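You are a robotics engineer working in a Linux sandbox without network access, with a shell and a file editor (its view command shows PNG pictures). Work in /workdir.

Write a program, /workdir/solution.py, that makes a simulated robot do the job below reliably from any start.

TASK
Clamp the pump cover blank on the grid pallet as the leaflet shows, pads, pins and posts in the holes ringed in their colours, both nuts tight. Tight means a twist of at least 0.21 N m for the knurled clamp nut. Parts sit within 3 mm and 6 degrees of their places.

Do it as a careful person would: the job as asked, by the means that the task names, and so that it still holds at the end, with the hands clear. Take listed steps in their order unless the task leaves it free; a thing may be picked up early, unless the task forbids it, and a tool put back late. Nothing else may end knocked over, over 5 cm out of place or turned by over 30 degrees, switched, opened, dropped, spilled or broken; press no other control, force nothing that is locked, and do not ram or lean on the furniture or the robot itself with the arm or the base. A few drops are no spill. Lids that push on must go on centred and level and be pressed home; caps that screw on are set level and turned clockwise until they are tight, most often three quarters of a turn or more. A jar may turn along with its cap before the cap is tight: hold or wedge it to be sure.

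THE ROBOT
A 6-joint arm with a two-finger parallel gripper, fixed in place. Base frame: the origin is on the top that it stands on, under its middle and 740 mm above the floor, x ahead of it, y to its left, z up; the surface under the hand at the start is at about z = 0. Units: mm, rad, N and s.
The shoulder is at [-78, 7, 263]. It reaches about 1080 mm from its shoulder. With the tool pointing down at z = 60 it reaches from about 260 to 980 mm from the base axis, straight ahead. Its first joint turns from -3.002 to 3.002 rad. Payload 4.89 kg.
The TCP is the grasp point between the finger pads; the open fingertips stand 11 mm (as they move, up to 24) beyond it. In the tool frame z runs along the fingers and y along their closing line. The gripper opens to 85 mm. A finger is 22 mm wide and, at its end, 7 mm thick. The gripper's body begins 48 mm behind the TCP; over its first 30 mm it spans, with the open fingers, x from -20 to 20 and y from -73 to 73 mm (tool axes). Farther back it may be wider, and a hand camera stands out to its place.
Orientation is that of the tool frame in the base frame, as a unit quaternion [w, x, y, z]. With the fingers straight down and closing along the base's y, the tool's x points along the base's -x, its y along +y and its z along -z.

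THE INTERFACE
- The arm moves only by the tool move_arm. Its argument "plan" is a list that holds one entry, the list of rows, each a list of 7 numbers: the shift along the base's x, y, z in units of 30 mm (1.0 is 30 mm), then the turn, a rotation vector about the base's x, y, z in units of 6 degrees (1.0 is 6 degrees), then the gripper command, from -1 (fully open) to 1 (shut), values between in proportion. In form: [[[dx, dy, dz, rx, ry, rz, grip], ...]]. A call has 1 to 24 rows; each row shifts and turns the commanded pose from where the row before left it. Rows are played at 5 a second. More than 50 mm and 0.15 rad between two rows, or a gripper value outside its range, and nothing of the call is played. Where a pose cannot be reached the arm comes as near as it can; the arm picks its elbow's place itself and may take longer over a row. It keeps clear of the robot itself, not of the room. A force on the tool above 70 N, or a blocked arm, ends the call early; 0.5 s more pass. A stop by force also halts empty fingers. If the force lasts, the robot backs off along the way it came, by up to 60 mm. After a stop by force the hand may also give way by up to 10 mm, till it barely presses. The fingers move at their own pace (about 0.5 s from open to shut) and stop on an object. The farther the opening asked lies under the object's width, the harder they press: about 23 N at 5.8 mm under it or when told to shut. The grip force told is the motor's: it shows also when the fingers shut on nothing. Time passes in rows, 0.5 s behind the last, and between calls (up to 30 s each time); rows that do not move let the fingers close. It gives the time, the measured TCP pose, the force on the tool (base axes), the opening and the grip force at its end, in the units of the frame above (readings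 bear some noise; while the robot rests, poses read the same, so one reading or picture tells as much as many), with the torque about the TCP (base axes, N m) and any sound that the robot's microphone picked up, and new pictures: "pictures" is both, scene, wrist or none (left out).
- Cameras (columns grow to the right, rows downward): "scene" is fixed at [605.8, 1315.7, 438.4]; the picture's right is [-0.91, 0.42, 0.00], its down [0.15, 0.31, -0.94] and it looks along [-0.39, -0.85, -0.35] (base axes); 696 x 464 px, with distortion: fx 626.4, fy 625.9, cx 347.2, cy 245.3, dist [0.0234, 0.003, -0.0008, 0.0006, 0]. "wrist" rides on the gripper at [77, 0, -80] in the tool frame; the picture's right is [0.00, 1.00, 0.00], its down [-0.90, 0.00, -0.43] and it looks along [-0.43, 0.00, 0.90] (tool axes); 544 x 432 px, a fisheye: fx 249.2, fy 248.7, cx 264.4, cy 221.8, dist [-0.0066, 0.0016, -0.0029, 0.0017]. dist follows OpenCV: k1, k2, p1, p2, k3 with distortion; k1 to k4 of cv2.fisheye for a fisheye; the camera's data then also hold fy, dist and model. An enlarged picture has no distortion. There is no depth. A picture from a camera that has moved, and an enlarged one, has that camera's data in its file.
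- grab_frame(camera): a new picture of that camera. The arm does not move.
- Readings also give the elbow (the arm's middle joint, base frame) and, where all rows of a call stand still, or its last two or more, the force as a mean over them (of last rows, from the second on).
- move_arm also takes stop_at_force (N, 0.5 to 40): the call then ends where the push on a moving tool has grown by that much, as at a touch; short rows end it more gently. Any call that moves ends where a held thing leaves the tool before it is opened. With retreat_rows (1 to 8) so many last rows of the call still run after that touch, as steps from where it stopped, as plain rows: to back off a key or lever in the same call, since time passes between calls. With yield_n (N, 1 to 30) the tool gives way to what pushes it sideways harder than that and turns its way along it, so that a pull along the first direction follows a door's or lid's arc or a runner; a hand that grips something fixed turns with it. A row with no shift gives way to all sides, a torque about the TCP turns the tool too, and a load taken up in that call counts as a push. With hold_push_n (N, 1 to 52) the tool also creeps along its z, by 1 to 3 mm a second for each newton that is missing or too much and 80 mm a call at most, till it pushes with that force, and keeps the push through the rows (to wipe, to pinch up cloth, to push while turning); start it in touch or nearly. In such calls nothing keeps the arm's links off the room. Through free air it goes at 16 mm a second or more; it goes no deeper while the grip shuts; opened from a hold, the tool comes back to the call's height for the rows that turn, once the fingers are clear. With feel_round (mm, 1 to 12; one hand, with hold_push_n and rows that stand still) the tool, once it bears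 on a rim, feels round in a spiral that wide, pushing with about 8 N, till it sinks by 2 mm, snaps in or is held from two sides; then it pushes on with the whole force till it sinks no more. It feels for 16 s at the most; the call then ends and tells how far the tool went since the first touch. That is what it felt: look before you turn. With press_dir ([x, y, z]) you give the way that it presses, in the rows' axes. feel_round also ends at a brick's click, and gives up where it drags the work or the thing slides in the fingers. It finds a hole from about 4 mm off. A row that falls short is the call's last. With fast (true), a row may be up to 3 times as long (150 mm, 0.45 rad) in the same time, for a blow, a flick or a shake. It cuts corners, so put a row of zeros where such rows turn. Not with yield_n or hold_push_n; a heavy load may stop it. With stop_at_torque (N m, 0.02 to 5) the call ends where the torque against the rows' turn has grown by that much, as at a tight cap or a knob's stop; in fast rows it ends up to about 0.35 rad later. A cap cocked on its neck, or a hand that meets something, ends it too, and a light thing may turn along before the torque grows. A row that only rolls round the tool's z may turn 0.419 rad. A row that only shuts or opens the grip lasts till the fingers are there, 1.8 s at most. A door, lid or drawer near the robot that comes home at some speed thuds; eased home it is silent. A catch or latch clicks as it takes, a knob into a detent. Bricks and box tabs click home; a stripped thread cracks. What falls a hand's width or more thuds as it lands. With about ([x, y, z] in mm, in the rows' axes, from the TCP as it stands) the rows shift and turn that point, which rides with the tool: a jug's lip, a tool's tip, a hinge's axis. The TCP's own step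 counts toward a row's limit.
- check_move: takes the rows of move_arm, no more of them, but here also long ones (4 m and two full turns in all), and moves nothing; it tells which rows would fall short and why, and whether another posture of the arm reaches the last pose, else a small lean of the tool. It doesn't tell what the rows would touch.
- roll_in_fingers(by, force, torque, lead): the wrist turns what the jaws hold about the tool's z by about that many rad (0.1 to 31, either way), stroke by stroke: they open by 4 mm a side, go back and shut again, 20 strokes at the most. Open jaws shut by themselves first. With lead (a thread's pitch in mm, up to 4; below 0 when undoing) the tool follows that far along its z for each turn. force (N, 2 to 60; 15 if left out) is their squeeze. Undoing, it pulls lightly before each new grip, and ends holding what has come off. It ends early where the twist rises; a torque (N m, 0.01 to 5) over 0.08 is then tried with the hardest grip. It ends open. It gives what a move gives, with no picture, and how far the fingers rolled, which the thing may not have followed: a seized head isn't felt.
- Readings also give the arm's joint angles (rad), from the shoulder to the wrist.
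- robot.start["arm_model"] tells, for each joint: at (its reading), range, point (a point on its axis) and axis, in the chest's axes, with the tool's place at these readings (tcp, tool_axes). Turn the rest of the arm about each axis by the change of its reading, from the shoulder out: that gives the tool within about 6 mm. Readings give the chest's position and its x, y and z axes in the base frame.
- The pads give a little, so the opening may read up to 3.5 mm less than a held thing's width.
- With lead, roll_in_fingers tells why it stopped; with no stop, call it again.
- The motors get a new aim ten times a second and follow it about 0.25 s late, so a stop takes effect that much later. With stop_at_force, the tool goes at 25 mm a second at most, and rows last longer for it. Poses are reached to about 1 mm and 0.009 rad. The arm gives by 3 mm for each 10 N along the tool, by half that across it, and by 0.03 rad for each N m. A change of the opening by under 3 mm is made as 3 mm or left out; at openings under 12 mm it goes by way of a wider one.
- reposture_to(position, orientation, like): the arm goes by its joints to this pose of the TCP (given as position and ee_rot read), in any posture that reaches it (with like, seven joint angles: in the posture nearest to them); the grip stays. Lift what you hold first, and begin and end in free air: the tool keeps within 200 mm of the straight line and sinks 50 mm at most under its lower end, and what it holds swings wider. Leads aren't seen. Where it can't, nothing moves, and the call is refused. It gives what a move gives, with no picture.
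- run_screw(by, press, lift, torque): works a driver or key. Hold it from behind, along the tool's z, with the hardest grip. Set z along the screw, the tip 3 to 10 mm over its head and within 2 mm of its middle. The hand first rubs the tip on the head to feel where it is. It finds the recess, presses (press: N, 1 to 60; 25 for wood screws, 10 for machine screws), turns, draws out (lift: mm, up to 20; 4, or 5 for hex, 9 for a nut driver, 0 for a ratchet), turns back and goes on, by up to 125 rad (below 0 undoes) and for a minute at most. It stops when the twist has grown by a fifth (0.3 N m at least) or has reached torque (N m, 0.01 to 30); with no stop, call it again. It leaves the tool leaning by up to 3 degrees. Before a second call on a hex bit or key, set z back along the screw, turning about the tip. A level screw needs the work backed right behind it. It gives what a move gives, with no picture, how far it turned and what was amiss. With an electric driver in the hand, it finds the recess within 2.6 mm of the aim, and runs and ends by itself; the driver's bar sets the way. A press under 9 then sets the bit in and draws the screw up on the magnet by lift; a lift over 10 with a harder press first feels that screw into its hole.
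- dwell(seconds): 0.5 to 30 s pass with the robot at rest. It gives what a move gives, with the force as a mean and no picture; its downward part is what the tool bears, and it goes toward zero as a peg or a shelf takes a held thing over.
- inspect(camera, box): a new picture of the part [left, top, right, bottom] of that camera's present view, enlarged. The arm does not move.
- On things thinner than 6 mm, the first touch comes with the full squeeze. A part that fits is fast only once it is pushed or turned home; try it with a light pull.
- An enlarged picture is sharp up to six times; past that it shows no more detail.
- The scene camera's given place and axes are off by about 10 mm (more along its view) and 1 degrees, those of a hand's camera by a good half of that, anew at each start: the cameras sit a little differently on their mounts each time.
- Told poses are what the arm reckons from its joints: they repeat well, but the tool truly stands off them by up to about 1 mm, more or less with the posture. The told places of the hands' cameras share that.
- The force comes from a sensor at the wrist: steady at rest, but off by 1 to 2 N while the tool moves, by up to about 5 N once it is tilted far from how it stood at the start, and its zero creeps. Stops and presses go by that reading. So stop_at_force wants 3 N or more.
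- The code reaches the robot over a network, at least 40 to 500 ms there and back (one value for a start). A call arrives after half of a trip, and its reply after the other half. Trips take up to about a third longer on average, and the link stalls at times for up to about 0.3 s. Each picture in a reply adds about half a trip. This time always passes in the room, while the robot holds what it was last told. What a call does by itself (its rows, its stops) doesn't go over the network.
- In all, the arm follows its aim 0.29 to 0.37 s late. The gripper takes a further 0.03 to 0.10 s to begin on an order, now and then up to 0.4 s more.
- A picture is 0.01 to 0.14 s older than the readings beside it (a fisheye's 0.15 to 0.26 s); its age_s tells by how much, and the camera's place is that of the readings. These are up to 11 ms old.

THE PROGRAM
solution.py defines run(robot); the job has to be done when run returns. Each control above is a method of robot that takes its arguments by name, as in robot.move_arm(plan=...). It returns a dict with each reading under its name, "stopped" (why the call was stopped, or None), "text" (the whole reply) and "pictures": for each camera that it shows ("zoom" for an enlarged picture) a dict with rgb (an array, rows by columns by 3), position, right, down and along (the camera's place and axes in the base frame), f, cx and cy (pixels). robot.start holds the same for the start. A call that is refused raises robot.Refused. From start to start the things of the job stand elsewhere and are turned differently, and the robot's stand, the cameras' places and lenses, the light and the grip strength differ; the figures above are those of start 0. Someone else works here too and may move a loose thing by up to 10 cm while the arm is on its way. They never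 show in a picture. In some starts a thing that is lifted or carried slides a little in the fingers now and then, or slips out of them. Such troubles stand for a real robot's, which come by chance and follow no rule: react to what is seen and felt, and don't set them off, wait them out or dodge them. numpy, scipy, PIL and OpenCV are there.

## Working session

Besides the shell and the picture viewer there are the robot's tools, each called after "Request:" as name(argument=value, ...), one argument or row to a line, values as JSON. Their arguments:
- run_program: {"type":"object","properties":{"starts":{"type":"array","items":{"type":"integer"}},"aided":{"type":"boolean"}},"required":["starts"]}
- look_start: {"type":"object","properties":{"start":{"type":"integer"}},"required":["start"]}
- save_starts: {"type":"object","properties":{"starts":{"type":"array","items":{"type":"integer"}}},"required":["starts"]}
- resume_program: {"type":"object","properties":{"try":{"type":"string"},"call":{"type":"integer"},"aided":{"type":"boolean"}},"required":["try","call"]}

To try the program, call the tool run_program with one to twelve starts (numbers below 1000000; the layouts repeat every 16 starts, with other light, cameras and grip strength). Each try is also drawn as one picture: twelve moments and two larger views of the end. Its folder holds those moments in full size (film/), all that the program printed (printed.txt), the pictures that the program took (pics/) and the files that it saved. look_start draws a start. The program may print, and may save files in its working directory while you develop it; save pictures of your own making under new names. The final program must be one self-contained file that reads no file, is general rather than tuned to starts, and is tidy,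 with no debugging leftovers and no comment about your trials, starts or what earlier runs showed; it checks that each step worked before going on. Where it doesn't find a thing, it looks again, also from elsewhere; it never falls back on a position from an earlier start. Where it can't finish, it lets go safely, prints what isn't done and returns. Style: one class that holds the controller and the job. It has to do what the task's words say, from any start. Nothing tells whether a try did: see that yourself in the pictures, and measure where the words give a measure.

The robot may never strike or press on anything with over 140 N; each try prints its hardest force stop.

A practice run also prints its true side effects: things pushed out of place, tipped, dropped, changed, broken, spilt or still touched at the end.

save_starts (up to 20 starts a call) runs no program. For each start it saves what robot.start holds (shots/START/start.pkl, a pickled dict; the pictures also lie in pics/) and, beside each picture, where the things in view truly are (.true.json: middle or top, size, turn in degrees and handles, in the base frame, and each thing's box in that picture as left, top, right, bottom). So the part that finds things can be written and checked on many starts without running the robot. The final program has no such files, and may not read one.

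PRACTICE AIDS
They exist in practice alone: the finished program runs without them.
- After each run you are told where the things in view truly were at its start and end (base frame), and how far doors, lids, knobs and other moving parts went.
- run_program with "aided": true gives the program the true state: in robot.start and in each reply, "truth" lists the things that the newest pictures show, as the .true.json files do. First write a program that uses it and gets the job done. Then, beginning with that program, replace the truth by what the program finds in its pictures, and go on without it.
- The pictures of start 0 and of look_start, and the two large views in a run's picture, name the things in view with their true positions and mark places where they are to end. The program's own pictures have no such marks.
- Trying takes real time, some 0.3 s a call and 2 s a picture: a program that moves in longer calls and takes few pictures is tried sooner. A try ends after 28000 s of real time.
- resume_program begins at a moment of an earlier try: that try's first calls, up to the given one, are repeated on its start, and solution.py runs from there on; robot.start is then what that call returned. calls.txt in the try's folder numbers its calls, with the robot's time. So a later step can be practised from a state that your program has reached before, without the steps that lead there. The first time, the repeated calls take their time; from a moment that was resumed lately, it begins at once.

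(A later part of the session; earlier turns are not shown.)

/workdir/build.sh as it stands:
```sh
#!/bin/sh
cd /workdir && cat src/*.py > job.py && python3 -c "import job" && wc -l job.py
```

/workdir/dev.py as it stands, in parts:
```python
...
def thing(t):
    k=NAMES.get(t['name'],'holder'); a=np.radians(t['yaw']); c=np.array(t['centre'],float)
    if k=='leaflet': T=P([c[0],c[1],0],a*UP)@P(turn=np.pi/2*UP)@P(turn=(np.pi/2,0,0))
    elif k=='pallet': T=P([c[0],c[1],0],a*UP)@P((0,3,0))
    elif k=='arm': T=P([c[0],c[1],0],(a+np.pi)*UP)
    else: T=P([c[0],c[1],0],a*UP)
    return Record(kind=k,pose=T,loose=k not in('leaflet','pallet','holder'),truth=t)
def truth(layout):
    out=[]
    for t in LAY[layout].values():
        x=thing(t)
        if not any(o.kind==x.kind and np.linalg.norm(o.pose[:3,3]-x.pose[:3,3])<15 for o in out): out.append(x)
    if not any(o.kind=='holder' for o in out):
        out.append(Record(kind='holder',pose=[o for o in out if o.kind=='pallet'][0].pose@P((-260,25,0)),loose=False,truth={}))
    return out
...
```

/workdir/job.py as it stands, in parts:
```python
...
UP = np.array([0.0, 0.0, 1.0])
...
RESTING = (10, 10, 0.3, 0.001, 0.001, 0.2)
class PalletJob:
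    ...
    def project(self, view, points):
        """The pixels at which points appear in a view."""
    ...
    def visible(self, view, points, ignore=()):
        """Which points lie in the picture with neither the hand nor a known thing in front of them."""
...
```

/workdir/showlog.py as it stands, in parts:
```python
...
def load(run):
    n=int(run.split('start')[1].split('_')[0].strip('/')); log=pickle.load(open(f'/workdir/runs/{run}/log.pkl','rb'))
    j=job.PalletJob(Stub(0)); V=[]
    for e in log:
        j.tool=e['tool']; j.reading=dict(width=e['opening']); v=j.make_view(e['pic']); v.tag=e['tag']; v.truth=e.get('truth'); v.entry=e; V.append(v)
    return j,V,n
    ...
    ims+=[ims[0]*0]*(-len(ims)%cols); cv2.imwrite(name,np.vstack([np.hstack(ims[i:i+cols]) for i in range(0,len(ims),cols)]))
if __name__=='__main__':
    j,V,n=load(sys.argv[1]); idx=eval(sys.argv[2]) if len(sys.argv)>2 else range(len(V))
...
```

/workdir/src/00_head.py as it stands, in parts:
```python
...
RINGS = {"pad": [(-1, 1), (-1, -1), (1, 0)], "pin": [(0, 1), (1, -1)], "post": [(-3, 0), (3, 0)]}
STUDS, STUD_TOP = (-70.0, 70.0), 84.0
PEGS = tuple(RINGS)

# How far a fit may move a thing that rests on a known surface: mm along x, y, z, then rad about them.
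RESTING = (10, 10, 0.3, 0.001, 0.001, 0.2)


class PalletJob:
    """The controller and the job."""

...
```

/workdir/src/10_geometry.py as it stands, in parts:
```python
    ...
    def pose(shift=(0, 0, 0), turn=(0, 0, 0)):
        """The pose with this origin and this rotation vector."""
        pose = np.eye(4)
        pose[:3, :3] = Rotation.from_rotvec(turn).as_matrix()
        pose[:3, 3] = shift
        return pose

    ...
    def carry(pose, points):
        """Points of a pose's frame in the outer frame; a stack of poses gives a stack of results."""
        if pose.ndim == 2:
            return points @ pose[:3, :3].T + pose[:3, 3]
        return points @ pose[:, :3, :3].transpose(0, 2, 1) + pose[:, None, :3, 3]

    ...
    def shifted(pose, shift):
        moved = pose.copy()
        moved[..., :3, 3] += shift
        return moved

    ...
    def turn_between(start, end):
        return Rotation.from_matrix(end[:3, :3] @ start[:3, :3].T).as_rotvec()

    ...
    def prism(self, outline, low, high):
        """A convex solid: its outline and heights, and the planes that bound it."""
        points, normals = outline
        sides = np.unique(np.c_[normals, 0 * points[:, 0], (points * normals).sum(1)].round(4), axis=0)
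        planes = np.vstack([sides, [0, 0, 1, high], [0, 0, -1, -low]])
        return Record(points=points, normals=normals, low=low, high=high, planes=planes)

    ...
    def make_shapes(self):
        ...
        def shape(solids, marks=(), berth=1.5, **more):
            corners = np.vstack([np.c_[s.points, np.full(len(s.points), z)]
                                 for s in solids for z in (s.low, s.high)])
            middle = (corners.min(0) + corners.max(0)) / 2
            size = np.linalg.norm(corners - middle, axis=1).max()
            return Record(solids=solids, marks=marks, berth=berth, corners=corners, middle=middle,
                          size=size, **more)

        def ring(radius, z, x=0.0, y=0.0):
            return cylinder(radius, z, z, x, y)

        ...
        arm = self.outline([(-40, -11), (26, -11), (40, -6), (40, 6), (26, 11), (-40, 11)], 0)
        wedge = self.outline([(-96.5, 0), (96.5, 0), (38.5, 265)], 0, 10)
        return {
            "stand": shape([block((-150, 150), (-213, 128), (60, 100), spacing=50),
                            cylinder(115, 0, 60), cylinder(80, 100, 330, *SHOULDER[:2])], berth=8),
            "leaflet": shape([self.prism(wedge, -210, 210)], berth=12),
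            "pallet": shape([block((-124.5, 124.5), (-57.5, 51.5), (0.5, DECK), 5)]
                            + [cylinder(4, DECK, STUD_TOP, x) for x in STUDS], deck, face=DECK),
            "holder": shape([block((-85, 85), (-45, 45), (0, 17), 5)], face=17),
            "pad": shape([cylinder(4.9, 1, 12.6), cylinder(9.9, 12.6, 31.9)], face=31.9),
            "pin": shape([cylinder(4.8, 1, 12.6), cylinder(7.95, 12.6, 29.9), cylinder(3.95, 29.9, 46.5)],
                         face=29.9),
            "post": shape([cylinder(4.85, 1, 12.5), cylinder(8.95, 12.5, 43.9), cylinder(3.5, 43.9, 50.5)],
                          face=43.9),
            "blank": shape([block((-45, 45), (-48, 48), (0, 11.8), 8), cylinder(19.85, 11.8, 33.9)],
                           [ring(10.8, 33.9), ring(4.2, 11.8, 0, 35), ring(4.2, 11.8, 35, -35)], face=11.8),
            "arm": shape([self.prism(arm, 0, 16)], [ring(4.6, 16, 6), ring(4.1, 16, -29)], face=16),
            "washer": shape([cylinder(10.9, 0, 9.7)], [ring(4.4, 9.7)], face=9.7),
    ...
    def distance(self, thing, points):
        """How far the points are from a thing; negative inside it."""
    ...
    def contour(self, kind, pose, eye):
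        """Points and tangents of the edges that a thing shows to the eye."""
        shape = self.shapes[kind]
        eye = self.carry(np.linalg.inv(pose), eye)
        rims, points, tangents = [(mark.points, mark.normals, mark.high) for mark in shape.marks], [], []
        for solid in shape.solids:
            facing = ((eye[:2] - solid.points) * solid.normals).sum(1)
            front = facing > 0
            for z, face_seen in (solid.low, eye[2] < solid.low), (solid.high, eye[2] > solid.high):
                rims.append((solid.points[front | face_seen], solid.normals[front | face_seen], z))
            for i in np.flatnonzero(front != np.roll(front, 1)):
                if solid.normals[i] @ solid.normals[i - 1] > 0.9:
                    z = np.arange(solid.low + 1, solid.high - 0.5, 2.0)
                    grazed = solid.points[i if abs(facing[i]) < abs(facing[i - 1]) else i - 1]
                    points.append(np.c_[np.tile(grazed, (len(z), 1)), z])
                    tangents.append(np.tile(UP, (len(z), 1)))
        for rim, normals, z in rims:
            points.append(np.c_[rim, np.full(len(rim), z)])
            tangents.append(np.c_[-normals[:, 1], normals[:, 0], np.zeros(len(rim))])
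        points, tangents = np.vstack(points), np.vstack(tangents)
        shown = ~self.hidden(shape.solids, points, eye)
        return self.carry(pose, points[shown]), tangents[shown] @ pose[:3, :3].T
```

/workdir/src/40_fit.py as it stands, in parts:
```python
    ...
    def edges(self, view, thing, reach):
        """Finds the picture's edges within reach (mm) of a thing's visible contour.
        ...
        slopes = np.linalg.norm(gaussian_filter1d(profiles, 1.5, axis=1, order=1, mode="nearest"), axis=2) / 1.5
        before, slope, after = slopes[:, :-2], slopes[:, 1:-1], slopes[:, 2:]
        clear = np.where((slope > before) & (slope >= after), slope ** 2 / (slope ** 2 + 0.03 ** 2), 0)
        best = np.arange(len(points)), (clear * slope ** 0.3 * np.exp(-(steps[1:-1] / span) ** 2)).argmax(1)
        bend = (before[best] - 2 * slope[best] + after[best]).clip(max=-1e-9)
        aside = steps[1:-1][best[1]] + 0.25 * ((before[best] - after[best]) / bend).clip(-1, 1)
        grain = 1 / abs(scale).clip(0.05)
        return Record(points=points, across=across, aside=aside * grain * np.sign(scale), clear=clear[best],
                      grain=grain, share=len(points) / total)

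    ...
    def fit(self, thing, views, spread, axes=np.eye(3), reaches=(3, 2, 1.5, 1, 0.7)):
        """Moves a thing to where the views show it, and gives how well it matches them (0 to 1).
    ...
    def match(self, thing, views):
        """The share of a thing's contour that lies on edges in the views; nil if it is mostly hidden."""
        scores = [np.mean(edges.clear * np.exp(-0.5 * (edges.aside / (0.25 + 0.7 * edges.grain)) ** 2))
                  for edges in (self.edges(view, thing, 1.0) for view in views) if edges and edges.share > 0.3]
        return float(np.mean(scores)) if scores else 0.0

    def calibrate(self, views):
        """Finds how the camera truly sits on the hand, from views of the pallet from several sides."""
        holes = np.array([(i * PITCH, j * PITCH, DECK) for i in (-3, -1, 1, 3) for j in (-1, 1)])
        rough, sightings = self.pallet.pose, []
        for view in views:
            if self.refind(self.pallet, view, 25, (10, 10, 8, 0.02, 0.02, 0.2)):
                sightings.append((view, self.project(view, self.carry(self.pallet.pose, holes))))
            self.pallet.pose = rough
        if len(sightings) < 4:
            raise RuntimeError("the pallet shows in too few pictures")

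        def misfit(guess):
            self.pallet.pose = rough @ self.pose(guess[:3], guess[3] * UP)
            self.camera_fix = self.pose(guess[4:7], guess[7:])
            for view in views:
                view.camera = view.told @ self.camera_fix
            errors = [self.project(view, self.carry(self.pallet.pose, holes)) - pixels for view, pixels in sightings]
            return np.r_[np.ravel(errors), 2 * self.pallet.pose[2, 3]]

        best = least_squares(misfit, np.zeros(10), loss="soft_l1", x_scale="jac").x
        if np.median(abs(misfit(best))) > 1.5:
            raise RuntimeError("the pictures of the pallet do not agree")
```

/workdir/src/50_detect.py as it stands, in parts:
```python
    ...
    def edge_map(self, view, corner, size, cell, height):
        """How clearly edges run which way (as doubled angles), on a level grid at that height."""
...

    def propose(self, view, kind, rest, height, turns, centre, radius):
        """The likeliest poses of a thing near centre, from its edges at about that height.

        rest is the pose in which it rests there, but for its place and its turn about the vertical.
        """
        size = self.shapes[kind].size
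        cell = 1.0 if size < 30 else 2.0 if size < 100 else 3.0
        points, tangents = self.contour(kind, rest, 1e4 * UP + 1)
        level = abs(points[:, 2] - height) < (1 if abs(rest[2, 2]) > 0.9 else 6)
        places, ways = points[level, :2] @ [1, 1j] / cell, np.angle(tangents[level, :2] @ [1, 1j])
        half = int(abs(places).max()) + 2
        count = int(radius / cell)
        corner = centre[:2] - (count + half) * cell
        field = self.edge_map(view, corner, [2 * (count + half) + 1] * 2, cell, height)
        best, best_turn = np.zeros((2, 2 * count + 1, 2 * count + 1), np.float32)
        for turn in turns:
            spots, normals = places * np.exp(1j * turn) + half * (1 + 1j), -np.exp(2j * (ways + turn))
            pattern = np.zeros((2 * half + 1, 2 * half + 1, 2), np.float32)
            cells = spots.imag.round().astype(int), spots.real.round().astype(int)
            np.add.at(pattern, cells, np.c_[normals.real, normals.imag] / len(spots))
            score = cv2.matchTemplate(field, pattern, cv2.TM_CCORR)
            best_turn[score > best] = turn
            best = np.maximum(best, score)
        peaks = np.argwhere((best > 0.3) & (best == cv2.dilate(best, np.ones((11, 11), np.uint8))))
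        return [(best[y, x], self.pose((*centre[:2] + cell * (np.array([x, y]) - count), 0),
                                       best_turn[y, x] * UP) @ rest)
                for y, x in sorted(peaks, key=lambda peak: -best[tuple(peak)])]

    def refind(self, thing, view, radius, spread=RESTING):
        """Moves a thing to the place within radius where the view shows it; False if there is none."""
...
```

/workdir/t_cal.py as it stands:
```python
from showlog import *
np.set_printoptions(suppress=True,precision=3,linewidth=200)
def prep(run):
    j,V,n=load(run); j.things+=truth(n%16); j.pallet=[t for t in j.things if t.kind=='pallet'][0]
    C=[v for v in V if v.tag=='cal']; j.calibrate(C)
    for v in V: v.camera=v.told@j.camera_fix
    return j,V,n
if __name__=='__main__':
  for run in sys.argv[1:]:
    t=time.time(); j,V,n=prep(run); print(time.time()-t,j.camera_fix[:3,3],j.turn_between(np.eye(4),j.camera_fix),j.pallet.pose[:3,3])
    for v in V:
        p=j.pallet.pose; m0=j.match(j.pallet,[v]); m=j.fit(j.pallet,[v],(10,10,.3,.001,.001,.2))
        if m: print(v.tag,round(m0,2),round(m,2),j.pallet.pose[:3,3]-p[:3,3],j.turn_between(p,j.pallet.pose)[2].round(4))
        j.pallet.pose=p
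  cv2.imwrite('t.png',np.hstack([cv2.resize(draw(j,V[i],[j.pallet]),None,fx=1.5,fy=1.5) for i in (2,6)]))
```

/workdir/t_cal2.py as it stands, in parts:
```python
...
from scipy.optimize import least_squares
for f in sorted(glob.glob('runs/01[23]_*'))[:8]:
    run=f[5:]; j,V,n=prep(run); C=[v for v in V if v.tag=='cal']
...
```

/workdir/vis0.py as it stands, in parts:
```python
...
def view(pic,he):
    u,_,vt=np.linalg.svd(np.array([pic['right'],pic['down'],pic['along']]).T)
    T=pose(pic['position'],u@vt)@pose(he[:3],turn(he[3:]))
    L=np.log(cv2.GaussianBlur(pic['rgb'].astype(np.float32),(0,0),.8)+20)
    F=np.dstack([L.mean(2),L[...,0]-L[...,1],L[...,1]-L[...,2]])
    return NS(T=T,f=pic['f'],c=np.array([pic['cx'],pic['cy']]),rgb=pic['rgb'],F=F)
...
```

```bash
cd /workdir; python3 - <<'E'
s=open('src/50_detect.py').read()
i=s.index('    def propose')
s=s[:i]+'''    def propose(self, view, kind, rest, turns, centre, radius):
        """The likeliest poses of a thing within radius of centre, with their scores, best first.

        rest is the pose in which it would rest at the origin; turns are tried about the vertical.
        """
        shape = self.shapes[kind]
        cell = 1.0 if shape.size < 30 else 2.0 if shape.size < 100 else 3.0
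        points, tangents = self.contour(kind, rest, 1e4 * UP + 1)
        upright = abs(rest[2, 2]) > 0.99
        height = rest[2, 3] + rest[2, 2] * shape.face
        level = abs(points[:, 2] - height) < (1 if upright else np.inf)
        places, ways = points[level, :2] @ [1, 1j] / cell, np.angle(tangents[level, :2] @ [1, 1j])
        half = int(abs(places).max()) + 2
        count = int(radius / cell)
        corner = centre[:2] - (count + half) * cell
        field = self.edge_map(view, corner, [2 * (count + half) + 1] * 2, cell, height)
        best, best_turn = np.zeros((2, 2 * count + 1, 2 * count + 1), np.float32)
        for turn in turns:
            spots, normals = places * np.exp(1j * turn) + half * (1 + 1j), -np.exp(2j * (ways + turn))
            pattern = np.zeros((2 * half + 1, 2 * half + 1, 2), np.float32)
            cells = spots.imag.round().astype(int), spots.real.round().astype(int)
            np.add.at(pattern, cells, np.c_[normals.real, normals.imag] / len(spots))
            score = cv2.matchTemplate(field, pattern, cv2.TM_CCORR)
            best_turn[score > best] = turn
            best = np.maximum(best, score)
        peaks = np.argwhere((best > 0.3) & (best == cv2.dilate(best, np.ones((11, 11), np.uint8))))
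        return [(best[y, x], self.pose((*centre[:2] + cell * (np.array([x, y]) - count), 0),
                                       best_turn[y, x] * UP) @ rest)
                for y, x in sorted(peaks, key=lambda peak: -best[tuple(peak)])]

    def refind_pallet(self, view, radius, lifts=(0,), spread=RESTING):
        """Moves the pallet to the place within radius where the view shows it; False if there is none."""
        pallet, known = self.pallet, self.pallet.pose
        guesses = [guess for lift in lifts for guess in self.propose(
            view, "pallet", self.shifted(known, lift * UP - known[:3, 3]), np.arange(-4, 5) / 70, known[:3, 3], radius)]
        for _, guess in sorted(guesses, key=lambda guess: -guess[0])[:3]:
            pallet.pose = guess
            if self.fit(pallet, [view], spread, reaches=(3, 3, 2, 2, 1.5, 1, 0.7)) > 0.65:
                return True
        pallet.pose = known
        return False

    def tint(self, view, thing):
        """Samples of a part's log brightness and colour, against those of the table round it."""
        outline = self.project(view, self.carry(thing.pose, self.shapes[thing.kind].corners))
        low = outline.min(0).astype(int).clip(0) - 40
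        low, high = low.clip(0), outline.max(0).astype(int).clip(0) + 40
        patch = view.image[low[1]:high[1], low[0]:high[0]]
        inside = np.zeros(patch.shape[:2], np.uint8)
        for solid in self.shapes[thing.kind].solids:
            corners = np.vstack([np.c_[solid.points, np.full(len(solid.points), z)] for z in (solid.low, solid.high)])
            pixels = self.project(view, self.carry(thing.pose, corners)) - low
            cv2.fillConvexPoly(inside, cv2.convexHull(pixels.round().astype(np.int32)), 1)
        core = cv2.erode(inside, np.ones((3, 3), np.uint8)) > 0
        return patch[core] - np.median(patch[inside == 0], axis=0)

'''
open('src/50_detect.py','w').write(s)
s=open('src/40_fit.py').read()
s=s.replace("if self.refind(self.pallet, view, 25, (10, 10, 8, 0.02, 0.02, 0.2)):","if self.refind_pallet(view, 25, lifts, (10, 10, 10, 0.03, 0.03, 0.2)):")
s=s.replace("def calibrate(self, views):","def calibrate(self, views, lifts=(0,)):")
s=s.replace("rough, sightings = self.pallet.pose, []","rough, fix, sightings = self.pallet.pose, self.camera_fix, []").replace("self.camera_fix = self.pose(guess[4:7]","self.camera_fix = fix @ self.pose(guess[4:7]")
open('src/40_fit.py','w').write(s)
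s=open('t_cal.py').read()
s=s.replace("j.calibrate(C)","j.calibrate(C,range(-20,21,4)); j.calibrate(C)")
open('t_cal.py','w').write(s)
E
./build.sh
cat > prepall.py <<'E'
from t_cal import *
import glob
out={}
for f in sorted(glob.glob('runs/01[23]_*')):
    run=f[5:]; j,V,n=prep(run); e=[]
    for v in V:
        if v.tag not in('cal','survey'): continue
        p=j.pallet.pose; m=j.fit(j.pallet,[v],(10,10,.01,.0001,.0001,.2))
        if m>.7 and j.edges(v,j.pallet,1).share>.8: e.append(np.linalg.norm(j.pallet.pose[:2,3]-p[:2,3]))
        j.pallet.pose=p
    print(run,j.camera_fix[:3,3].round(1),(j.turn_between(np.eye(4),j.camera_fix)*1000).round(),np.round(e,2))
    out[run]=(j.camera_fix,j.pallet.pose)
pickle.dump(out,open('cal.pkl','wb'))
E
time python3 prepall.py
```

```text
655 job.py
012_start10 [ -2.7  -2.7 -10.4] [ 2. 14. -7.] [0.08 0.19 0.17 0.03 0.11 0.09 0.81]
012_start13 [-2.5  2.3  3.5] [ -5.  14. -12.] [0.04 0.13 0.14 0.14 0.07 0.2  0.51]
013_start100 [0.1 0.3 2.4] [3. 5. 5.] [0.25 0.19 0.18 0.12 0.14 0.01 1.01]
013_start101 [ 0.2  3.4 -4.5] [13. -8. 20.] [0.18 0.31 0.14 0.13 0.13 0.14 0.75]
013_start102 [4.7 1.  6.4] [  3. -11.   9.] [0.07 0.12 0.06 0.09 0.04 0.09 0.49]
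013_start103 [  6.6   2.5 -13.2] [-3. -4.  2.] [0.26 0.07 0.14 0.16 0.19 0.06]
013_start104 [ 3.3  3.2 10. ] [ 6. -3. -4.] [0.22 0.28 0.04 0.04 0.2  0.22 0.95]
013_start105 [-3.4  1.5 -5.9] [ 4. -3.  9.] [0.04 0.09 0.11 0.08 0.11 0.13 0.4 ]
013_start107 [ 6.2  5.1 -7.3] [ 5. -0.  6.] [0.35 0.22 0.17 0.04 0.12 0.02 0.44 0.4 ]
013_start108 [-5.5 -3.7  6.6] [ 5. -2. -6.] [0.03 0.2  0.16 0.15 0.1  0.14 0.56]
013_start96 [4.5 3.5 2.5] [  8. -10.  19.] [0.05 0.26 0.03 0.16 0.14 0.23 0.73]
013_start97 [-0.6  0.3 -1. ] [ 3. -3.  3.] [0.22 0.1  0.09 0.17 0.29 0.16 0.57]
013_start98 [ 2.8  0.9 -1.5] [ 1. -0.  8.] [0.21 0.17 0.11 0.2  0.26 0.19 0.4 ]
013_start99 [ 1.4  4.2 -5.8] [5. 7. 3.] [0.2  0.14 0.05 0.2  0.15 0.15 0.74 0.99]
real	1m17.746s
user	2m16.624s
sys	0m3.389s
```

```bash
cd /workdir; cat > t_feat.py <<'E'
import os; os.environ['OMP_NUM_THREADS']=os.environ['OPENBLAS_NUM_THREADS']='1'
from showlog import *
import multiprocessing as mp
cv2.setNumThreads(1)
CAL=pickle.load(open('cal.pkl','rb'))
def ready(run):
    j,V,n=load(run); j.camera_fix,pp=CAL[run]; T=truth(n%16)
    for v in V: v.camera=v.told@j.camera_fix
    j.pallet=[t for t in T if t.kind=='pallet'][0]; j.pallet.pose=pp
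    return j,V,T
def one(run):
    j,V,T=ready(run); j.things+=[t for t in T if t.kind in('pallet','leaflet')]; out=[]
    for vi,v in enumerate(V):
        if v.tag!='survey': continue
        ray=v.camera[:3,:3]@np.array([(272-v.lens['cx'])/v.lens['f'],(272-v.lens['cy'])/v.lens['f'],1]); c=v.camera[:3,3]-ray*v.camera[2,3]/ray[2]
        for k,turns in dict(pad=[0],pin=[0],post=[0],washer=[0],nut=[0],arm=np.arange(72)*np.pi/36,blank=np.arange(96)*np.pi/48,holder=np.arange(60)*np.pi/60).items():
            G=j.propose(v,k,np.eye(4),turns,c,230); got=[]
            G=[g for g in G if j.visible(v,j.carry(g[1],j.shapes[k].face*UP)[None])[0] and j.distance(j.pallet,g[1][None,:3,3])[0]>3]
            for s,g in G[:8 if len(turns)==1 else 3]:
                th=Record(kind=k,pose=g); m=j.fit(th,[v],job.RESTING,reaches=(2.5,2,1.2,.8))
                if m==0: continue
                tt=j.tint(v,th); near=[t for t in T if np.linalg.norm(t.pose[:2,3]-th.pose[:2,3])<(5 if t.kind==k else 20)]
                lab=near[0].kind if near else '-'
                if near and near[0].truth.get('tilt',0)>10: lab='lying'
                dy=np.degrees(j.turn_between(near[0].pose,th.pose)[2]) if lab==k else 0
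                if lab==k: got.append(near[0])
                out.append(dict(run=run,vi=vi,kind=k,lab=lab,s=s,m=m,share=j.edges(v,th,1).share,tint=tt[::max(1,len(tt)//200)],dy=dy,pose=th.pose))
            for t in T:
                if t.kind==k and not any(t is g for g in got) and np.abs(t.pose[:2,3]-c[:2]).max()<225 and t.truth.get('tilt',0)<10:
                    e=j.edges(v,t,1)
                    if e and e.share>.8: out.append(dict(run=run,vi=vi,kind=k,lab='MISS',pose=t.pose))
    return out
if __name__=='__main__':
    with mp.Pool(2) as p: R=sum(p.map(one,list(CAL)),[])
    pickle.dump(R,open('feat.pkl','wb'))
E
time python3 t_feat.py
cat > t_feat2.py <<'E'
import pickle,numpy as np
np.set_printoptions(suppress=True,precision=2,linewidth=220)
R=pickle.load(open('feat.pkl','rb'))
pc=lambda x:np.percentile(x,[0,5,50,100])
for k in('pad','pin','post','washer','nut','arm','blank','holder'):
    X=[r for r in R if r['kind']==k]; Tr=[r for r in X if r['lab']==k]
    print(k,len(Tr),'miss',[(r['run'][9:],r['vi']) for r in X if r['lab']=='MISS'],'s',pc([r['s'] for r in Tr]),'m',pc([r['m'] for r in Tr]))
    print('    L',pc([np.median(r['tint'][:,0]) for r in Tr]),'a',pc([np.median(r['tint'][:,1]) for r in Tr]),'b',pc([np.median(r['tint'][:,2]) for r in Tr]), 'flips',sum(abs(r['dy'])>10 for r in Tr) if k in('arm','blank') else '')
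    print('    false',{l:(len(F:=[r['m'] for r in X if r['lab']==l]),round(max(F),2)) for l in set(r['lab'] for r in X)-{k,'MISS'}})
E
python3 t_feat2.py
```

```text
pad 72 miss [] s [0.57 0.62 0.94 0.98] m [0.59 0.79 0.85 0.97]
    L [-0.08  0.08  0.29  0.94] a [-0.18 -0.16  0.08  0.14] b [-0.18 -0.14  0.6   0.7 ] flips 
    false {'blank': (42, 0.69), 'pin': (65, 0.43), 'arm': (51, 0.53), 'nut': (112, 0.47), 'post': (53, 0.83), 'lying': (2, 0.39), 'washer': (64, 0.84), '-': (351, 0.68)}
pin 57 miss [] s [0.55 0.62 0.72 0.95] m [0.65 0.72 0.83 0.89]
    L [-0.82 -0.78 -0.55  0.21] a [0.31 0.53 0.99 1.11] b [-0.11 -0.06  0.06  0.13] flips 
    false {'blank': (47, 0.38), 'arm': (37, 0.54), 'pad': (110, 0.44), 'nut': (91, 0.45), 'post': (58, 0.65), 'lying': (2, 0.43), 'washer': (67, 0.47), '-': (359, 0.66)}
post 34 miss [] s [0.61 0.81 0.94 0.97] m [0.7  0.73 0.79 0.95]
    L [-0.58 -0.53 -0.21  0.59] a [-0.69 -0.68 -0.53 -0.32] b [-0.68 -0.67 -0.58 -0.26] flips 
    false {'blank': (43, 0.53), 'pin': (62, 0.56), 'arm': (40, 0.48), 'pad': (78, 0.56), 'nut': (103, 0.55), 'lying': (1, 0.5), 'washer': (56, 0.69), '-': (400, 0.63)}
washer 60 miss [] s [0.74 0.9  0.95 0.97] m [0.76 0.8  0.89 0.94]
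    L [0.11 0.26 0.55 0.9 ] a [-0.17 -0.15 -0.12 -0.08] b [-0.18 -0.16 -0.13 -0.06] flips 
    false {'blank': (37, 0.64), 'pin': (70, 0.45), 'arm': (59, 0.58), 'pad': (108, 0.6), 'nut': (59, 0.52), 'post': (46, 0.69), '-': (260, 0.65)}
nut 59 miss [] s [0.73 0.89 0.94 0.97] m [0.57 0.62 0.8  0.97]
    L [-0.36 -0.23  0.06  0.93] a [-0.16 -0.13  0.35  0.46] b [-0.11 -0.01  0.85  1.56] flips 
    false {'blank': (63, 0.48), 'pin': (23, 0.34), 'arm': (52, 0.48), 'pad': (76, 0.41), 'post': (25, 0.41), 'washer': (61, 0.57), '-': (193, 0.53)}
arm 61 miss [] s [0.37 0.61 0.73 0.82] m [0.56 0.65 0.78 0.91]
    L [-0.79 -0.65 -0.45  0.19] a [-0.12 -0.12 -0.1  -0.07] b [-0.13 -0.12 -0.09 -0.02] flips 0
    false {'pin': (2, 0.2), 'pad': (7, 0.29), 'nut': (1, 0.35), 'post': (5, 0.26), 'lying': (2, 0.31), '-': (159, 0.63)}
blank 42 miss [] s [0.39 0.44 0.85 0.92] m [0.59 0.65 0.76 0.85]
    L [0.35 0.41 0.63 1.  ] a [-0.19 -0.15 -0.12 -0.08] b [-0.18 -0.17 -0.11 -0.04] flips 0
    false {'holder': (2, 0.22), 'pin': (1, 0.26), 'arm': (1, 0.24), '-': (131, 0.38)}
holder 27 miss [] s [0.59 0.64 0.94 0.97] m [0.64 0.66 0.84 0.97]
    L [0.55 0.67 0.73 0.88] a [-0.16 -0.15 -0.12 -0.1 ] b [-0.18 -0.12 -0.09 -0.07] flips 
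    false {'blank': (1, 0.25), 'pad': (2, 0.32), 'nut': (1, 0.4), 'post': (2, 0.36), 'washer': (2, 0.34), '-': (260, 0.78)}
real	2m51.407s
user	5m10.363s
sys	0m7.902s
```

```bash
cd /workdir; cat > t_feat3.py <<'E'
import pickle,numpy as np
np.set_printoptions(suppress=True,precision=2,linewidth=220)
R=pickle.load(open('feat.pkl','rb'))
H=dict(pad=74,nut=62,pin=10,post=227)
def colour(k,t):
    z=(t[:,1]+.12)+1j*(t[:,2]+.12); vivid=abs(z)>.3
    if k not in H: return 1-vivid.mean()
    ok=vivid&(abs(np.angle(z*np.exp(-1j*np.radians(H[k]))))<.45); bl=~vivid&(t[:,0]>.5)
    return (ok.sum()+.02*len(t))/((~bl).sum()+.02*len(t))
for k in('pad','pin','post','washer','nut','arm','blank','holder'):
    X=[r for r in R if r['kind']==k and r['lab']!='MISS']
    for r in X: r['c']=colour(k,r['tint']) if len(r['tint']) else 0; r['q']=(r['s']+r['m'])/2
    Tr=[r for r in X if r['lab']==k]
    f=lambda r:f"{r['lab']} {r['run'][9:]}/{r['vi']} s{r['s']:.2f} m{r['m']:.2f} c{r['c']:.2f} sh{r['share']:.1f}"
    print(k,'c',np.sort([r['c'] for r in Tr])[:8]); print('   T',[f(r) for r in sorted(Tr,key=lambda r:r['q'])[:3]])
    print('   F',[f(r) for r in sorted([r for r in X if r['lab']!=k and r['c']>.35],key=lambda r:-r['q'])[:6]])
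E
python3 t_feat3.py
```

```text
pad c [0.56 0.64 0.69 0.71 0.73 0.84 0.85 0.86]
   T ['pad 96/12 s0.58 m0.80 c1.00 sh0.7', 'pad 97/12 s0.57 m0.86 c1.00 sh0.7', 'pad 96/13 s0.61 m0.82 c1.00 sh0.7']
   F ['blank 98/10 s0.96 m0.50 c0.48 sh1.0', 'blank 101/11 s0.96 m0.47 c0.43 sh1.0', 'blank 97/13 s0.96 m0.45 c0.38 sh1.0', 'nut 107/10 s0.74 m0.45 c0.99 sh1.0', '- 104/10 s0.56 m0.59 c0.78 sh1.0', 'nut 104/9 s0.70 m0.42 c0.94 sh1.0']
pin c [0.68 0.87 1.   1.   1.   1.   1.   1.  ]
   T ['pin 97/8 s0.61 m0.70 c1.00 sh1.0', 'pin 108/14 s0.55 m0.81 c1.00 sh1.0', 'pin 105/12 s0.56 m0.82 c1.00 sh0.7']
   F ['pad 99/9 s0.87 m0.32 c1.00 sh1.0', 'pad 13/13 s0.85 m0.22 c0.38 sh1.0', 'pad 99/9 s0.83 m0.23 c0.84 sh1.0', 'pad 97/12 s0.86 m0.19 c0.84 sh1.0', '- 98/12 s0.59 m0.34 c0.56 sh0.8', '- 105/12 s0.56 m0.37 c0.58 sh1.0']
post c [0.37 0.37 0.4  0.75 0.77 0.78 0.79 0.8 ]
   T ['post 97/8 s0.64 m0.75 c0.87 sh0.7', 'post 13/9 s0.61 m0.84 c1.00 sh0.7', 'post 96/8 s0.92 m0.71 c0.77 sh1.0']
   F ['pad 99/9 s0.96 m0.56 c1.00 sh1.0', '- 99/12 s0.54 m0.26 c0.42 sh1.0', '- 102/12 s0.56 m0.21 c0.46 sh1.0', '- 102/8 s0.56 m0.21 c0.39 sh1.0', '- 99/12 s0.52 m0.24 c0.44 sh1.0', '- 98/9 s0.43 m0.33 c0.87 sh1.0']
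washer c [1. 1. 1. 1. 1. 1. 1. 1.]
   T ['washer 101/11 s0.74 m0.79 c1.00 sh0.7', 'washer 97/15 s0.82 m0.80 c1.00 sh0.8', 'washer 101/10 s0.84 m0.82 c1.00 sh1.0']
   F ['blank 107/11 s0.67 m0.64 c0.78 sh1.0', 'blank 13/11 s0.70 m0.58 c0.79 sh1.0', 'post 108/14 s0.80 m0.48 c0.68 sh1.0', 'post 108/11 s0.79 m0.48 c0.76 sh1.0', '- 101/11 s0.62 m0.65 c1.00 sh1.0', '- 100/10 s0.64 m0.62 c1.00 sh1.0']
nut c [0.23 0.31 0.36 0.38 0.39 0.47 0.52 0.61]
   T ['nut 10/15 s0.73 m0.57 c0.99 sh0.9', 'nut 13/8 s0.75 m0.72 c0.99 sh0.9', 'nut 101/8 s0.92 m0.58 c1.00 sh1.0']
   F ['blank 99/15 s0.52 m0.39 c0.38 sh1.0', 'blank 102/16 s0.51 m0.37 c0.45 sh1.0', 'pad 108/14 s0.42 m0.41 c0.38 sh1.0', 'blank 97/13 s0.49 m0.34 c0.41 sh1.0', 'blank 13/10 s0.50 m0.32 c0.39 sh1.0', 'blank 99/15 s0.42 m0.39 c0.50 sh1.0']
arm c [0.92 0.95 0.97 0.97 0.99 0.99 0.99 0.99]
   T ['arm 97/14 s0.51 m0.56 c1.00 sh0.7', 'arm 105/12 s0.37 m0.81 c1.00 sh0.6', 'arm 102/16 s0.63 m0.65 c1.00 sh1.0']
   F ['- 104/9 s0.60 m0.61 c1.00 sh1.0', '- 102/16 s0.56 m0.60 c1.00 sh1.0', '- 10/10 s0.56 m0.61 c1.00 sh1.0', '- 100/14 s0.54 m0.62 c0.99 sh1.0', '- 97/15 s0.55 m0.60 c0.98 sh1.0', '- 13/15 s0.59 m0.55 c0.99 sh1.0']
blank c [0.99 0.99 1.   1.   1.   1.   1.   1.  ]
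   T ['blank 107/8 s0.39 m0.59 c1.00 sh0.5', 'blank 96/8 s0.51 m0.61 c1.00 sh0.7', 'blank 100/15 s0.39 m0.80 c1.00 sh0.7']
   F ['- 105/9 s0.51 m0.31 c1.00 sh1.0', '- 99/12 s0.50 m0.29 c1.00 sh1.0', '- 105/9 s0.51 m0.27 c1.00 sh1.0', '- 10/11 s0.39 m0.38 c1.00 sh1.0', '- 10/9 s0.51 m0.26 c1.00 sh1.0', '- 97/9 s0.51 m0.26 c1.00 sh1.0']
holder c [0.99 1.   1.   1.   1.   1.   1.   1.  ]
   T ['holder 101/9 s0.59 m0.76 c1.00 sh0.6', 'holder 100/12 s0.61 m0.84 c1.00 sh0.7', 'holder 107/15 s0.84 m0.65 c1.00 sh0.9']
   F ['- 99/9 s0.55 m0.65 c1.00 sh0.9', '- 102/9 s0.54 m0.65 c1.00 sh0.9', '- 13/9 s0.53 m0.65 c1.00 sh0.9', '- 13/10 s0.40 m0.78 c1.00 sh0.5', '- 10/9 s0.55 m0.62 c1.00 sh0.9', '- 97/9 s0.54 m0.60 c1.00 sh0.9']
```

```bash
cd /workdir; python3 - <<'E'
s=open('src/10_geometry.py').read()
s=s.replace('''        """Points and tangents of the edges that a thing shows to the eye."""''','''        """Points and tangents of the edges that a thing shows to the eye, and which of them are marks."""''')
s=s.replace('''        rims, points, tangents = [(mark.points, mark.normals, mark.high) for mark in shape.marks], [], []
''','''        rims, points, tangents = [], [], []
''')
s=s.replace('''        for rim, normals, z in rims:
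''','''        for rim, normals, z in rims + [(mark.points, mark.normals, mark.high) for mark in shape.marks]:
''')
s=s.replace('''        return self.carry(pose, points[shown]), tangents[shown] @ pose[:3, :3].T
''','''        marks = np.arange(len(points))[::-1] < sum(len(mark.points) for mark in shape.marks)
        return self.carry(pose, points[shown]), tangents[shown] @ pose[:3, :3].T, marks[shown]
''')
s=s.replace('''(0, 17), 5)], face=17)''','''(0, 17), 5)],
                            [ring(5.4, 17, x, y) for x in (-60, -20, 20, 60) for y in (-22, 22)], face=17)''')
open('src/10_geometry.py','w').write(s)
s=open('src/40_fit.py').read()
s=s.replace("points, tangents = self.contour(","points, tangents, marks = self.contour(")
s=s.replace("grain=grain, share=len(points) / total)","grain=grain, marks=marks[shown], share=len(points) / total)")
a=s.index("        scores = [np.mean(edges.clear"); b=s.index("    def calibrate")
s=s[:a]+'''        scores = []
        for edges in (self.edges(view, thing, 1.0) for view in views):
            if edges and edges.share > 0.3:
                hits = edges.clear * np.exp(-0.5 * (edges.aside / (0.25 + 0.7 * edges.grain)) ** 2)
                scores.append(np.mean([hits[part].mean() for part in (edges.marks, ~edges.marks) if part.sum() > 3]))
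        return float(np.mean(scores)) if scores else 0.0

'''+s[b:]
open('src/40_fit.py','w').write(s)
s=open('src/50_detect.py').read()
s=s.replace("points, tangents = self.contour(kind, rest","points, tangents, _ = self.contour(kind, rest")
a=s.index("    def tint")
s=s[:a]+'''    def has_its_colour(self, view, thing):
        """Whether a part has the colour of its kind, judged against what is round it; glare counts for nothing."""
        if thing.kind not in HUES:
            return True
        inside = np.zeros(view.image.shape[:2], np.uint8)
        for solid in self.shapes[thing.kind].solids:
            pixels = self.project(view, self.carry(thing.pose, solid.corners))
            cv2.fillConvexPoly(inside, cv2.convexHull(pixels.clip(-999, 1999).round().astype(np.int32)), 1)
        around = cv2.dilate(inside, np.ones((61, 61), np.uint8)) > inside
        if not around.any():
            return False
        light, red, yellow = (view.image[inside > 0] - np.median(view.image[around], axis=0)).T
        colour = (red + 1j * yellow + TABLE_COLOUR) * np.exp(-1j * HUES[thing.kind])
        vivid = abs(colour) > 0.3
        return (vivid & (abs(np.angle(colour)) < 0.45)).sum() >= 0.2 * (vivid | (light < 0.5)).sum()

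    def rests(self, kind):
        """The poses in which a thing can rest on a level surface, each with the turns to try."""
        shape = self.shapes[kind]
        turns = np.linspace(0, 2 * np.pi, int(1.5 * shape.size), endpoint=False)
        rests = [(np.eye(4), [0] if kind in ROUND else turns)]
        if kind in PEGS:
            rests.append((self.pose((-shape.middle[2], 0, shape.width / 2), (0, np.pi / 2, 0)), turns))
        return rests

    def middle(self, thing):
        return self.carry(thing.pose, self.shapes[thing.kind].middle)

    def overlap(self, one, other):
        return min(self.distance(a, self.middle(b)[None])[0] for a, b in ((one, other), (other, one))) < 5

    def scan(self, view, kinds, centre, radius):
        """Adds the things of these kinds that a view shows within radius of centre."""
        found = []
        for kind in kinds:
            for rest, turns in self.rests(kind):
                guesses = [(score, Record(kind=kind, pose=pose, placed=False))
                           for score, pose in self.propose(view, kind, rest, turns, centre, radius) if score > 0.45]
                tops = np.reshape([self.middle(thing) for _, thing in guesses], (-1, 3))
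                for (score, thing), shown in zip(guesses, self.visible(view, tops)):
                    if shown and self.has_its_colour(view, thing):
                        lying = thing.pose[2, 2] < 0.5
                        match = self.fit(thing, [view], LYING if lying else RESTING, reaches=(2.5, 2, 1.2, 0.8))
                        if match > 0.5 and score + match > 1.25:
                            found.append((match + score / 2 + (self.shapes[kind].size > 30), thing))
        for _, thing in sorted(found, key=lambda entry: -entry[0]):
            if not any(self.overlap(thing, other) for other in self.things):
                self.things.append(thing)

    def spot_pallet(self, view):
        """Looks for the pallet in a wide view, either way round."""
        centre = view.tool[:3, 3]
        found = []
        for _, guess in self.propose(view, "pallet", np.eye(4), np.arange(180) * np.pi / 90, centre, 450)[:3]:
            for turn in 0, np.pi:
                pallet = Record(kind="pallet", pose=guess @ self.pose(turn=turn * UP), placed=True)
                match = self.fit(pallet, [view], (10, 10, 8, 0.01, 0.01, 0.2), reaches=(6, 4, 4, 3, 2, 2))
                found.append((match, pallet))
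        match, pallet = max(found, key=lambda entry: entry[0], default=(0, None))
        return pallet if match > 0.5 else None

    def spot_leaflet(self, view):
        """The best match in a wide view for the leaflet's board, which stands behind the pallet."""
        corners = np.array([(-210, -96.5, 0), (210, -96.5, 0), (210, 38.5, 265), (-210, 38.5, 265)])
        sides = np.roll(corners, -1, axis=0) - corners
        points = (corners + sides * np.linspace(0.03, 0.97, 12)[:, None, None]).reshape(-1, 3)
        inward = np.tile(np.roll(sides, -1, axis=0) / np.linalg.norm(np.roll(sides, -1, axis=0), axis=1)[:, None], (12, 1))
        flat = self.shifted(self.pallet.pose, -self.pallet.pose[2, 3] * UP)
        best = np.array([0.0, 330.0, 0.0])
        for spans, counts, depth in ((220, 130, 0.35), (37, 33, 21), 8), ((14, 10, 0.04), (9, 11, 9), 3):
            places = best + np.array(list(product(*(np.linspace(-a, a, n) for a, n in zip(spans, counts)))))
            poses = np.tile(np.eye(4), (len(places), 1, 1))
            poses[:, :3, :3] = Rotation.from_rotvec(places[:, 2:] * UP).as_matrix()
            poses[:, :2, 3] = places[:, :2]
            pixels = (self.project(view, self.carry(flat @ poses, points + side * depth * inward)) for side in (1, -1))
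            inner, outer = (cv2.remap(view.image, side.astype(np.float32), None, cv2.INTER_LINEAR) for side in pixels)
            scores = np.tanh(3 * (inner - outer)[..., 0]).mean(1)
            best = places[scores.argmax()]
        pose = flat @ poses[scores.argmax()] @ self.pose(turn=np.pi / 2 * UP) @ self.pose(turn=(np.pi / 2, 0, 0))
        return scores.max(), Record(kind="leaflet", pose=pose, placed=True)

'''
open('src/50_detect.py','w').write(s)
s=open('src/10_geometry.py').read()
s=s.replace('''        return Record(points=points, normals=normals, low=low, high=high, planes=planes)''','''        corners = np.vstack([np.c_[points, np.full(len(points), z)] for z in (low, high)])
        return Record(points=points, normals=normals, low=low, high=high, planes=planes, corners=corners)''')
s=s.replace('''            corners = np.vstack([np.c_[s.points, np.full(len(s.points), z)]
                                 for s in solids for z in (s.low, s.high)])
''','''            corners = np.vstack([solid.corners for solid in solids])
''')
s=s.replace("size=size, **more)","size=size, width=np.ptp(solids[min(1, len(solids) - 1)].points[:, 1]), **more)")
open('src/10_geometry.py','w').write(s)
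s=open('src/00_head.py').read()
s=s.replace("RESTING = (10, 10, 0.3, 0.001, 0.001, 0.2)\n","RESTING = (10, 10, 0.3, 0.001, 0.001, 0.2)\nLYING = (10, 10, 3, 0.2, 0.2, 0.3)\n")
s=s.replace("PEGS = tuple(RINGS)\n",'''PEGS = tuple(RINGS)
ROUND = PEGS + ("washer", "nut")
NEEDED = {"pad": 3, "pin": 2, "blank": 1, "post": 2, "arm": 2, "washer": 2, "nut": 2}

# Colours are complex numbers, log(red / green) + j log(green / blue); a hue is the angle of one.
HUES = {"pad": 1.29, "nut": 1.08, "pin": 0.17, "post": 3.96}
TABLE_COLOUR = 0.12 + 0.12j
''')
open('src/00_head.py','w').write(s)
E
./build.sh
cat > t_scan.py <<'E'
from t_feat import *
np.set_printoptions(suppress=True,precision=1,linewidth=200)
def one(run):
    j,V,T=ready(run); o=run[9:]+': '; t0=time.time()
    for v in V[:2]:
        cam=v.camera; v.camera=v.told; p=j.spot_pallet(v)
        o+=f"pal {(p.pose[:3,3]-j.pallet.pose[:3,3])} {np.degrees(j.turn_between(p.pose,j.pallet.pose)[2]):.0f} m{j.match(p,[v]):.2f}; " if p else 'pal none; '
    sc,lf=j.spot_leaflet(V[1]); lt=[t for t in T if t.kind=='leaflet'][0]
    o+=f"leaf {sc:.2f} {lf.pose[:2,3]-lt.pose[:2,3]} {np.degrees(j.turn_between(lf.pose,lt.pose)[2]):.1f} t{time.time()-t0:.0f}; "
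    j.things+=[j.pallet,lf]; t0=time.time()
    for vi,v in enumerate(V):
        if v.tag!='survey': continue
        ray=v.camera[:3,:3]@np.array([(272-v.lens['cx'])/v.lens['f'],(272-v.lens['cy'])/v.lens['f'],1]); c=v.camera[:3,3]-ray*v.camera[2,3]/ray[2]
        kinds=[k for k,n in {**job.NEEDED,'holder':1}.items() if sum(t.kind==k for t in j.things)<n]
        if not kinds: break
        j.scan(v,kinds,c,230)
    o+=f'views {vi-8} t{time.time()-t0:.0f} '
    used=[]
    for t in T:
        if t.kind in('pallet','leaflet'): continue
        m=[x for x in j.things if x.kind==t.kind and np.linalg.norm(j.middle(x)[:2]-t.truth['centre'][:2])<5]; used+=m
        if not m: o+=f"MISS {t.kind} {t.truth['centre']} "
        elif t.truth['tilt']>10 or m[0].pose[2,2]<.9: o+=f"lying {t.kind} {t.truth['tilt']} {j.middle(m[0])} {m[0].pose[:3,2]*10} "
    for x in j.things[3:]:
        if not any(x is u for u in used): o+=f"FALSE {x.kind} {j.middle(x)} {x.pose[2,2]:.1f} "
    return o
if __name__=='__main__':
    with mp.Pool(2) as p: print('\n'.join(p.map(one,[r for r in CAL if len(sys.argv)<2 or r[9:] in sys.argv])))
E
time python3 t_scan.py
```

```text
734 job.py
10: pal [ 2.9 -4.7 -4.1] 1 m0.67; pal [-3.4 -6.5 -5.5] 1 m0.70; leaf 0.63 [-1.4 -5.7] 0.5 t5; views 3 t8 FALSE pin [ 498.  -209.2   23.7] 1.0 FALSE pin [ 463.4 -142.2   23.7] 1.0 FALSE post [ 615.3 -171.5   25.7] 1.0 
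13: pal [-3.4  4.4  0.9] 1 m0.68; pal [-2.4  7.1  2.4] 1 m0.70; leaf 0.54 [-2.4  4.3] 0.5 t4; views 6 t13 FALSE pin [ 399.  -258.2   23.8] 1.0 FALSE pin [ 364.7 -192.2   23.8] 1.0 
100: pal [-0.5 -4.8  0.4] 0 m0.65; pal [-3.6 -1.9  2.4] -0 m0.62; leaf 0.37 [-2.5 -2.2] 0.4 t4; views 5 t17 MISS pin [610.0, 528.0, 24.0] MISS pin [788.0, 292.0, 24.0] FALSE pin [463.3 167.8  23.8] 1.0 FALSE pin [394.2 192.5  23.8] 1.0 
101: pal [ 4.5 -5.6 -3.3] -1 m0.66; pal [ 2.6 -0.9 -1.5] -1 m0.64; leaf 0.59 [2.4 7.6] -1.4 t4; views 6 t17 MISS pin [316.0, -175.0, 24.0] MISS holder [200.0, -240.0, 9.0] FALSE pin [ 208.  -501.2   23.7] 1.0 FALSE pin [ 142.  -535.2   23.8] 1.0 
102: pal [-3.5  6.5  6.4] -1 m0.65; pal [-0.7  3.4  4.3] -0 m0.67; leaf 0.53 [-1.4 -0.4] 0.9 t4; views 5 t17 MISS pin [764.0, -278.0, 24.0] MISS pin [863.0, -75.0, 24.0] FALSE pin [ 497.9 -158.9   23.8] 1.0 FALSE pin [464.6 -93.3  23.8] 1.0 
103: pal [-0.8 -2.8 -7.4] -0 m0.61; pal [-5.8  0.3 -8.7] -0 m0.64; leaf 0.36 [-9.6  5.8] -0.1 t5; views -1 t0 MISS pad [737.0, -157.0, 16.0] MISS pad [600.0, -361.0, 16.0] MISS pad [693.0, -135.0, 16.0] MISS pin [486.0, -323.0, 24.0] MISS pin [587.0, -310.0, 24.0] MISS post [795.0, -163.0, 26.0] MISS post [645.0, -179.0, 26.0] MISS blank [210.0, -141.0, 17.0] MISS arm [76.0, -262.0, 8.0] MISS washer [464.0, -365.0, 5.0] MISS arm [146.0, -458.0, 8.0] MISS washer [307.0, -338.0, 5.0] MISS nut [256.0, -247.0, 7.0] MISS nut [195.0, -350.0, 7.0] MISS holder [710.0, -250.0, 9.0] 
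104: pal [-4.2 -8.6  4.4] 0 m0.64; pal [-5.4  2.   4.2] 0 m0.64; leaf 0.25 [  1.4 -36. ] 4.3 t5; views 6 t15 MISS pad [565.0, 332.0, 10.0] MISS pin [668.0, 175.0, 24.0] FALSE pin [463.3  98.3  23.8] 1.0 FALSE pin [391.7 122.9  23.7] 1.0 
105: pal [ 2.3  0.  -2. ] -1 m0.63; pal [ 3.1  0.3 -3. ] -1 m0.70; leaf 0.55 [ 6.2 -0.3] 0.4 t5; views 4 t10 MISS pin [651.0, 89.0, 24.0] FALSE pin [428.8  62.7  23.8] 1.0 FALSE pin [359.4  86.3  23.8] 1.0 
107: pal [-8.4 -6.2 -5.8] -0 m0.66; pal [-8.5  0.6 -3.4] -0 m0.67; leaf 0.49 [-8.8  3.2] -0.8 t5; views 5 t11 MISS pin [781.0, -333.0, 24.0] FALSE pin [ 496.4 -208.4   23.8] 1.0 FALSE pin [ 464.1 -142.3   23.8] 1.0 
108: pal [9.6 2.5 2.3] 0 m0.65; pal [ 6.3 -1.   5.6] -0 m0.67; leaf 0.45 [ 3.5 -4.6] 1.2 t4; views 6 t17 MISS pin [613.0, -118.0, 24.0] MISS post [549.0, -228.0, 13.0] FALSE pin [ 397.  -260.2   23.8] 1.0 FALSE pin [ 363.4 -191.3   23.7] 1.0 
96: pal [ 2.5 -3.1  3.1] -1 m0.67; pal [1.9 4.  1.5] -1 m0.65; leaf 0.36 [ 0.7 -0.6] -0.6 t4; views 4 t9 MISS pin [356.0, 253.0, 24.0] FALSE pin [207.5 484.   23.8] 1.0 FALSE pin [140.2 451.4  23.8] 1.0 
97: pal [ 0.2  1.4 -1.5] -0 m0.66; pal [ 0.2 -0.9  0. ] -1 m0.67; leaf 0.41 [-1.1 -1.1] -0.8 t4; views 5 t11 MISS pin [652.0, -276.0, 24.0] FALSE pin [ 447.6 -208.4   23.8] 1.0 FALSE pin [ 414.4 -140.3   23.7] 1.0 
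98: pal [-0.6 -4.8 -0.8] -0 m0.70; pal [-5.4  0.6 -0.5] -0 m0.74; leaf 0.53 [-4.1 -0.5] -0.9 t4; views 3 t8 MISS post [757.0, -273.0, 9.0] FALSE pin [ 497.9 -209.2   23.8] 1.0 FALSE pin [ 464.3 -141.4   23.7] 1.0 FALSE post [ 615.  -167.9   25.7] 1.0 
99: pal [ 0.7 -3.7 -1.8] 0 m0.68; pal [-6.  -0.2 -3.7] -0 m0.73; leaf 0.49 [-3.8  0.8] 0.2 t4; views 8 t14 MISS pad [766.0, -128.0, 16.0] MISS pin [828.0, -148.0, 24.0] FALSE pin [ 497.9 -258.4   23.8] 1.0 FALSE pin [ 465.1 -190.4   23.7] 1.0 
real	2m4.059s
user	3m43.192s
sys	0m5.628s
```

```bash
cd /workdir; cat > t4.py <<'E'
from t_feat import *
ims=[]
for run in ('013_start104','013_start100','013_start96','013_start103'):
    j,V,T=ready(run); ims.append(V[1].lens['rgb'][...,::-1])
cv2.imwrite('t.png',np.vstack([np.hstack(ims[:2]),np.hstack(ims[2:])]))
j,V,T=ready('013_start104'); j.things+=[t for t in T if t.kind in('pallet','leaflet','holder')]
for v in V[8:]:
    c=np.array([565,332,0.]); rest,turns=j.rests('pad')[1]
    for s,g in j.propose(v,'pad',rest,turns,c,20)[:1]:
        th=Record(kind='pad',pose=g); print(len(turns),s,j.has_its_colour(v,th),j.fit(th,[v],job.LYING,reaches=(2.5,2,1.2,.8)),j.middle(th),th.pose[:3,2],g[:3,2])
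E
python3 t4.py
```

```text
27 0.47170115 True 0.6113780267614752 [555.39262382 332.50151463   8.89567883] [ 0.7194044   0.68101551 -0.1366572 ] [7.66044456e-01 6.42787594e-01 2.22044605e-16]
27 0.4907117 True 0.56687410147985 [553.01791646 339.55918454   9.65331985] [ 0.68680018  0.71927853 -0.10461315] [7.66044456e-01 6.42787594e-01 2.22044605e-16]
```

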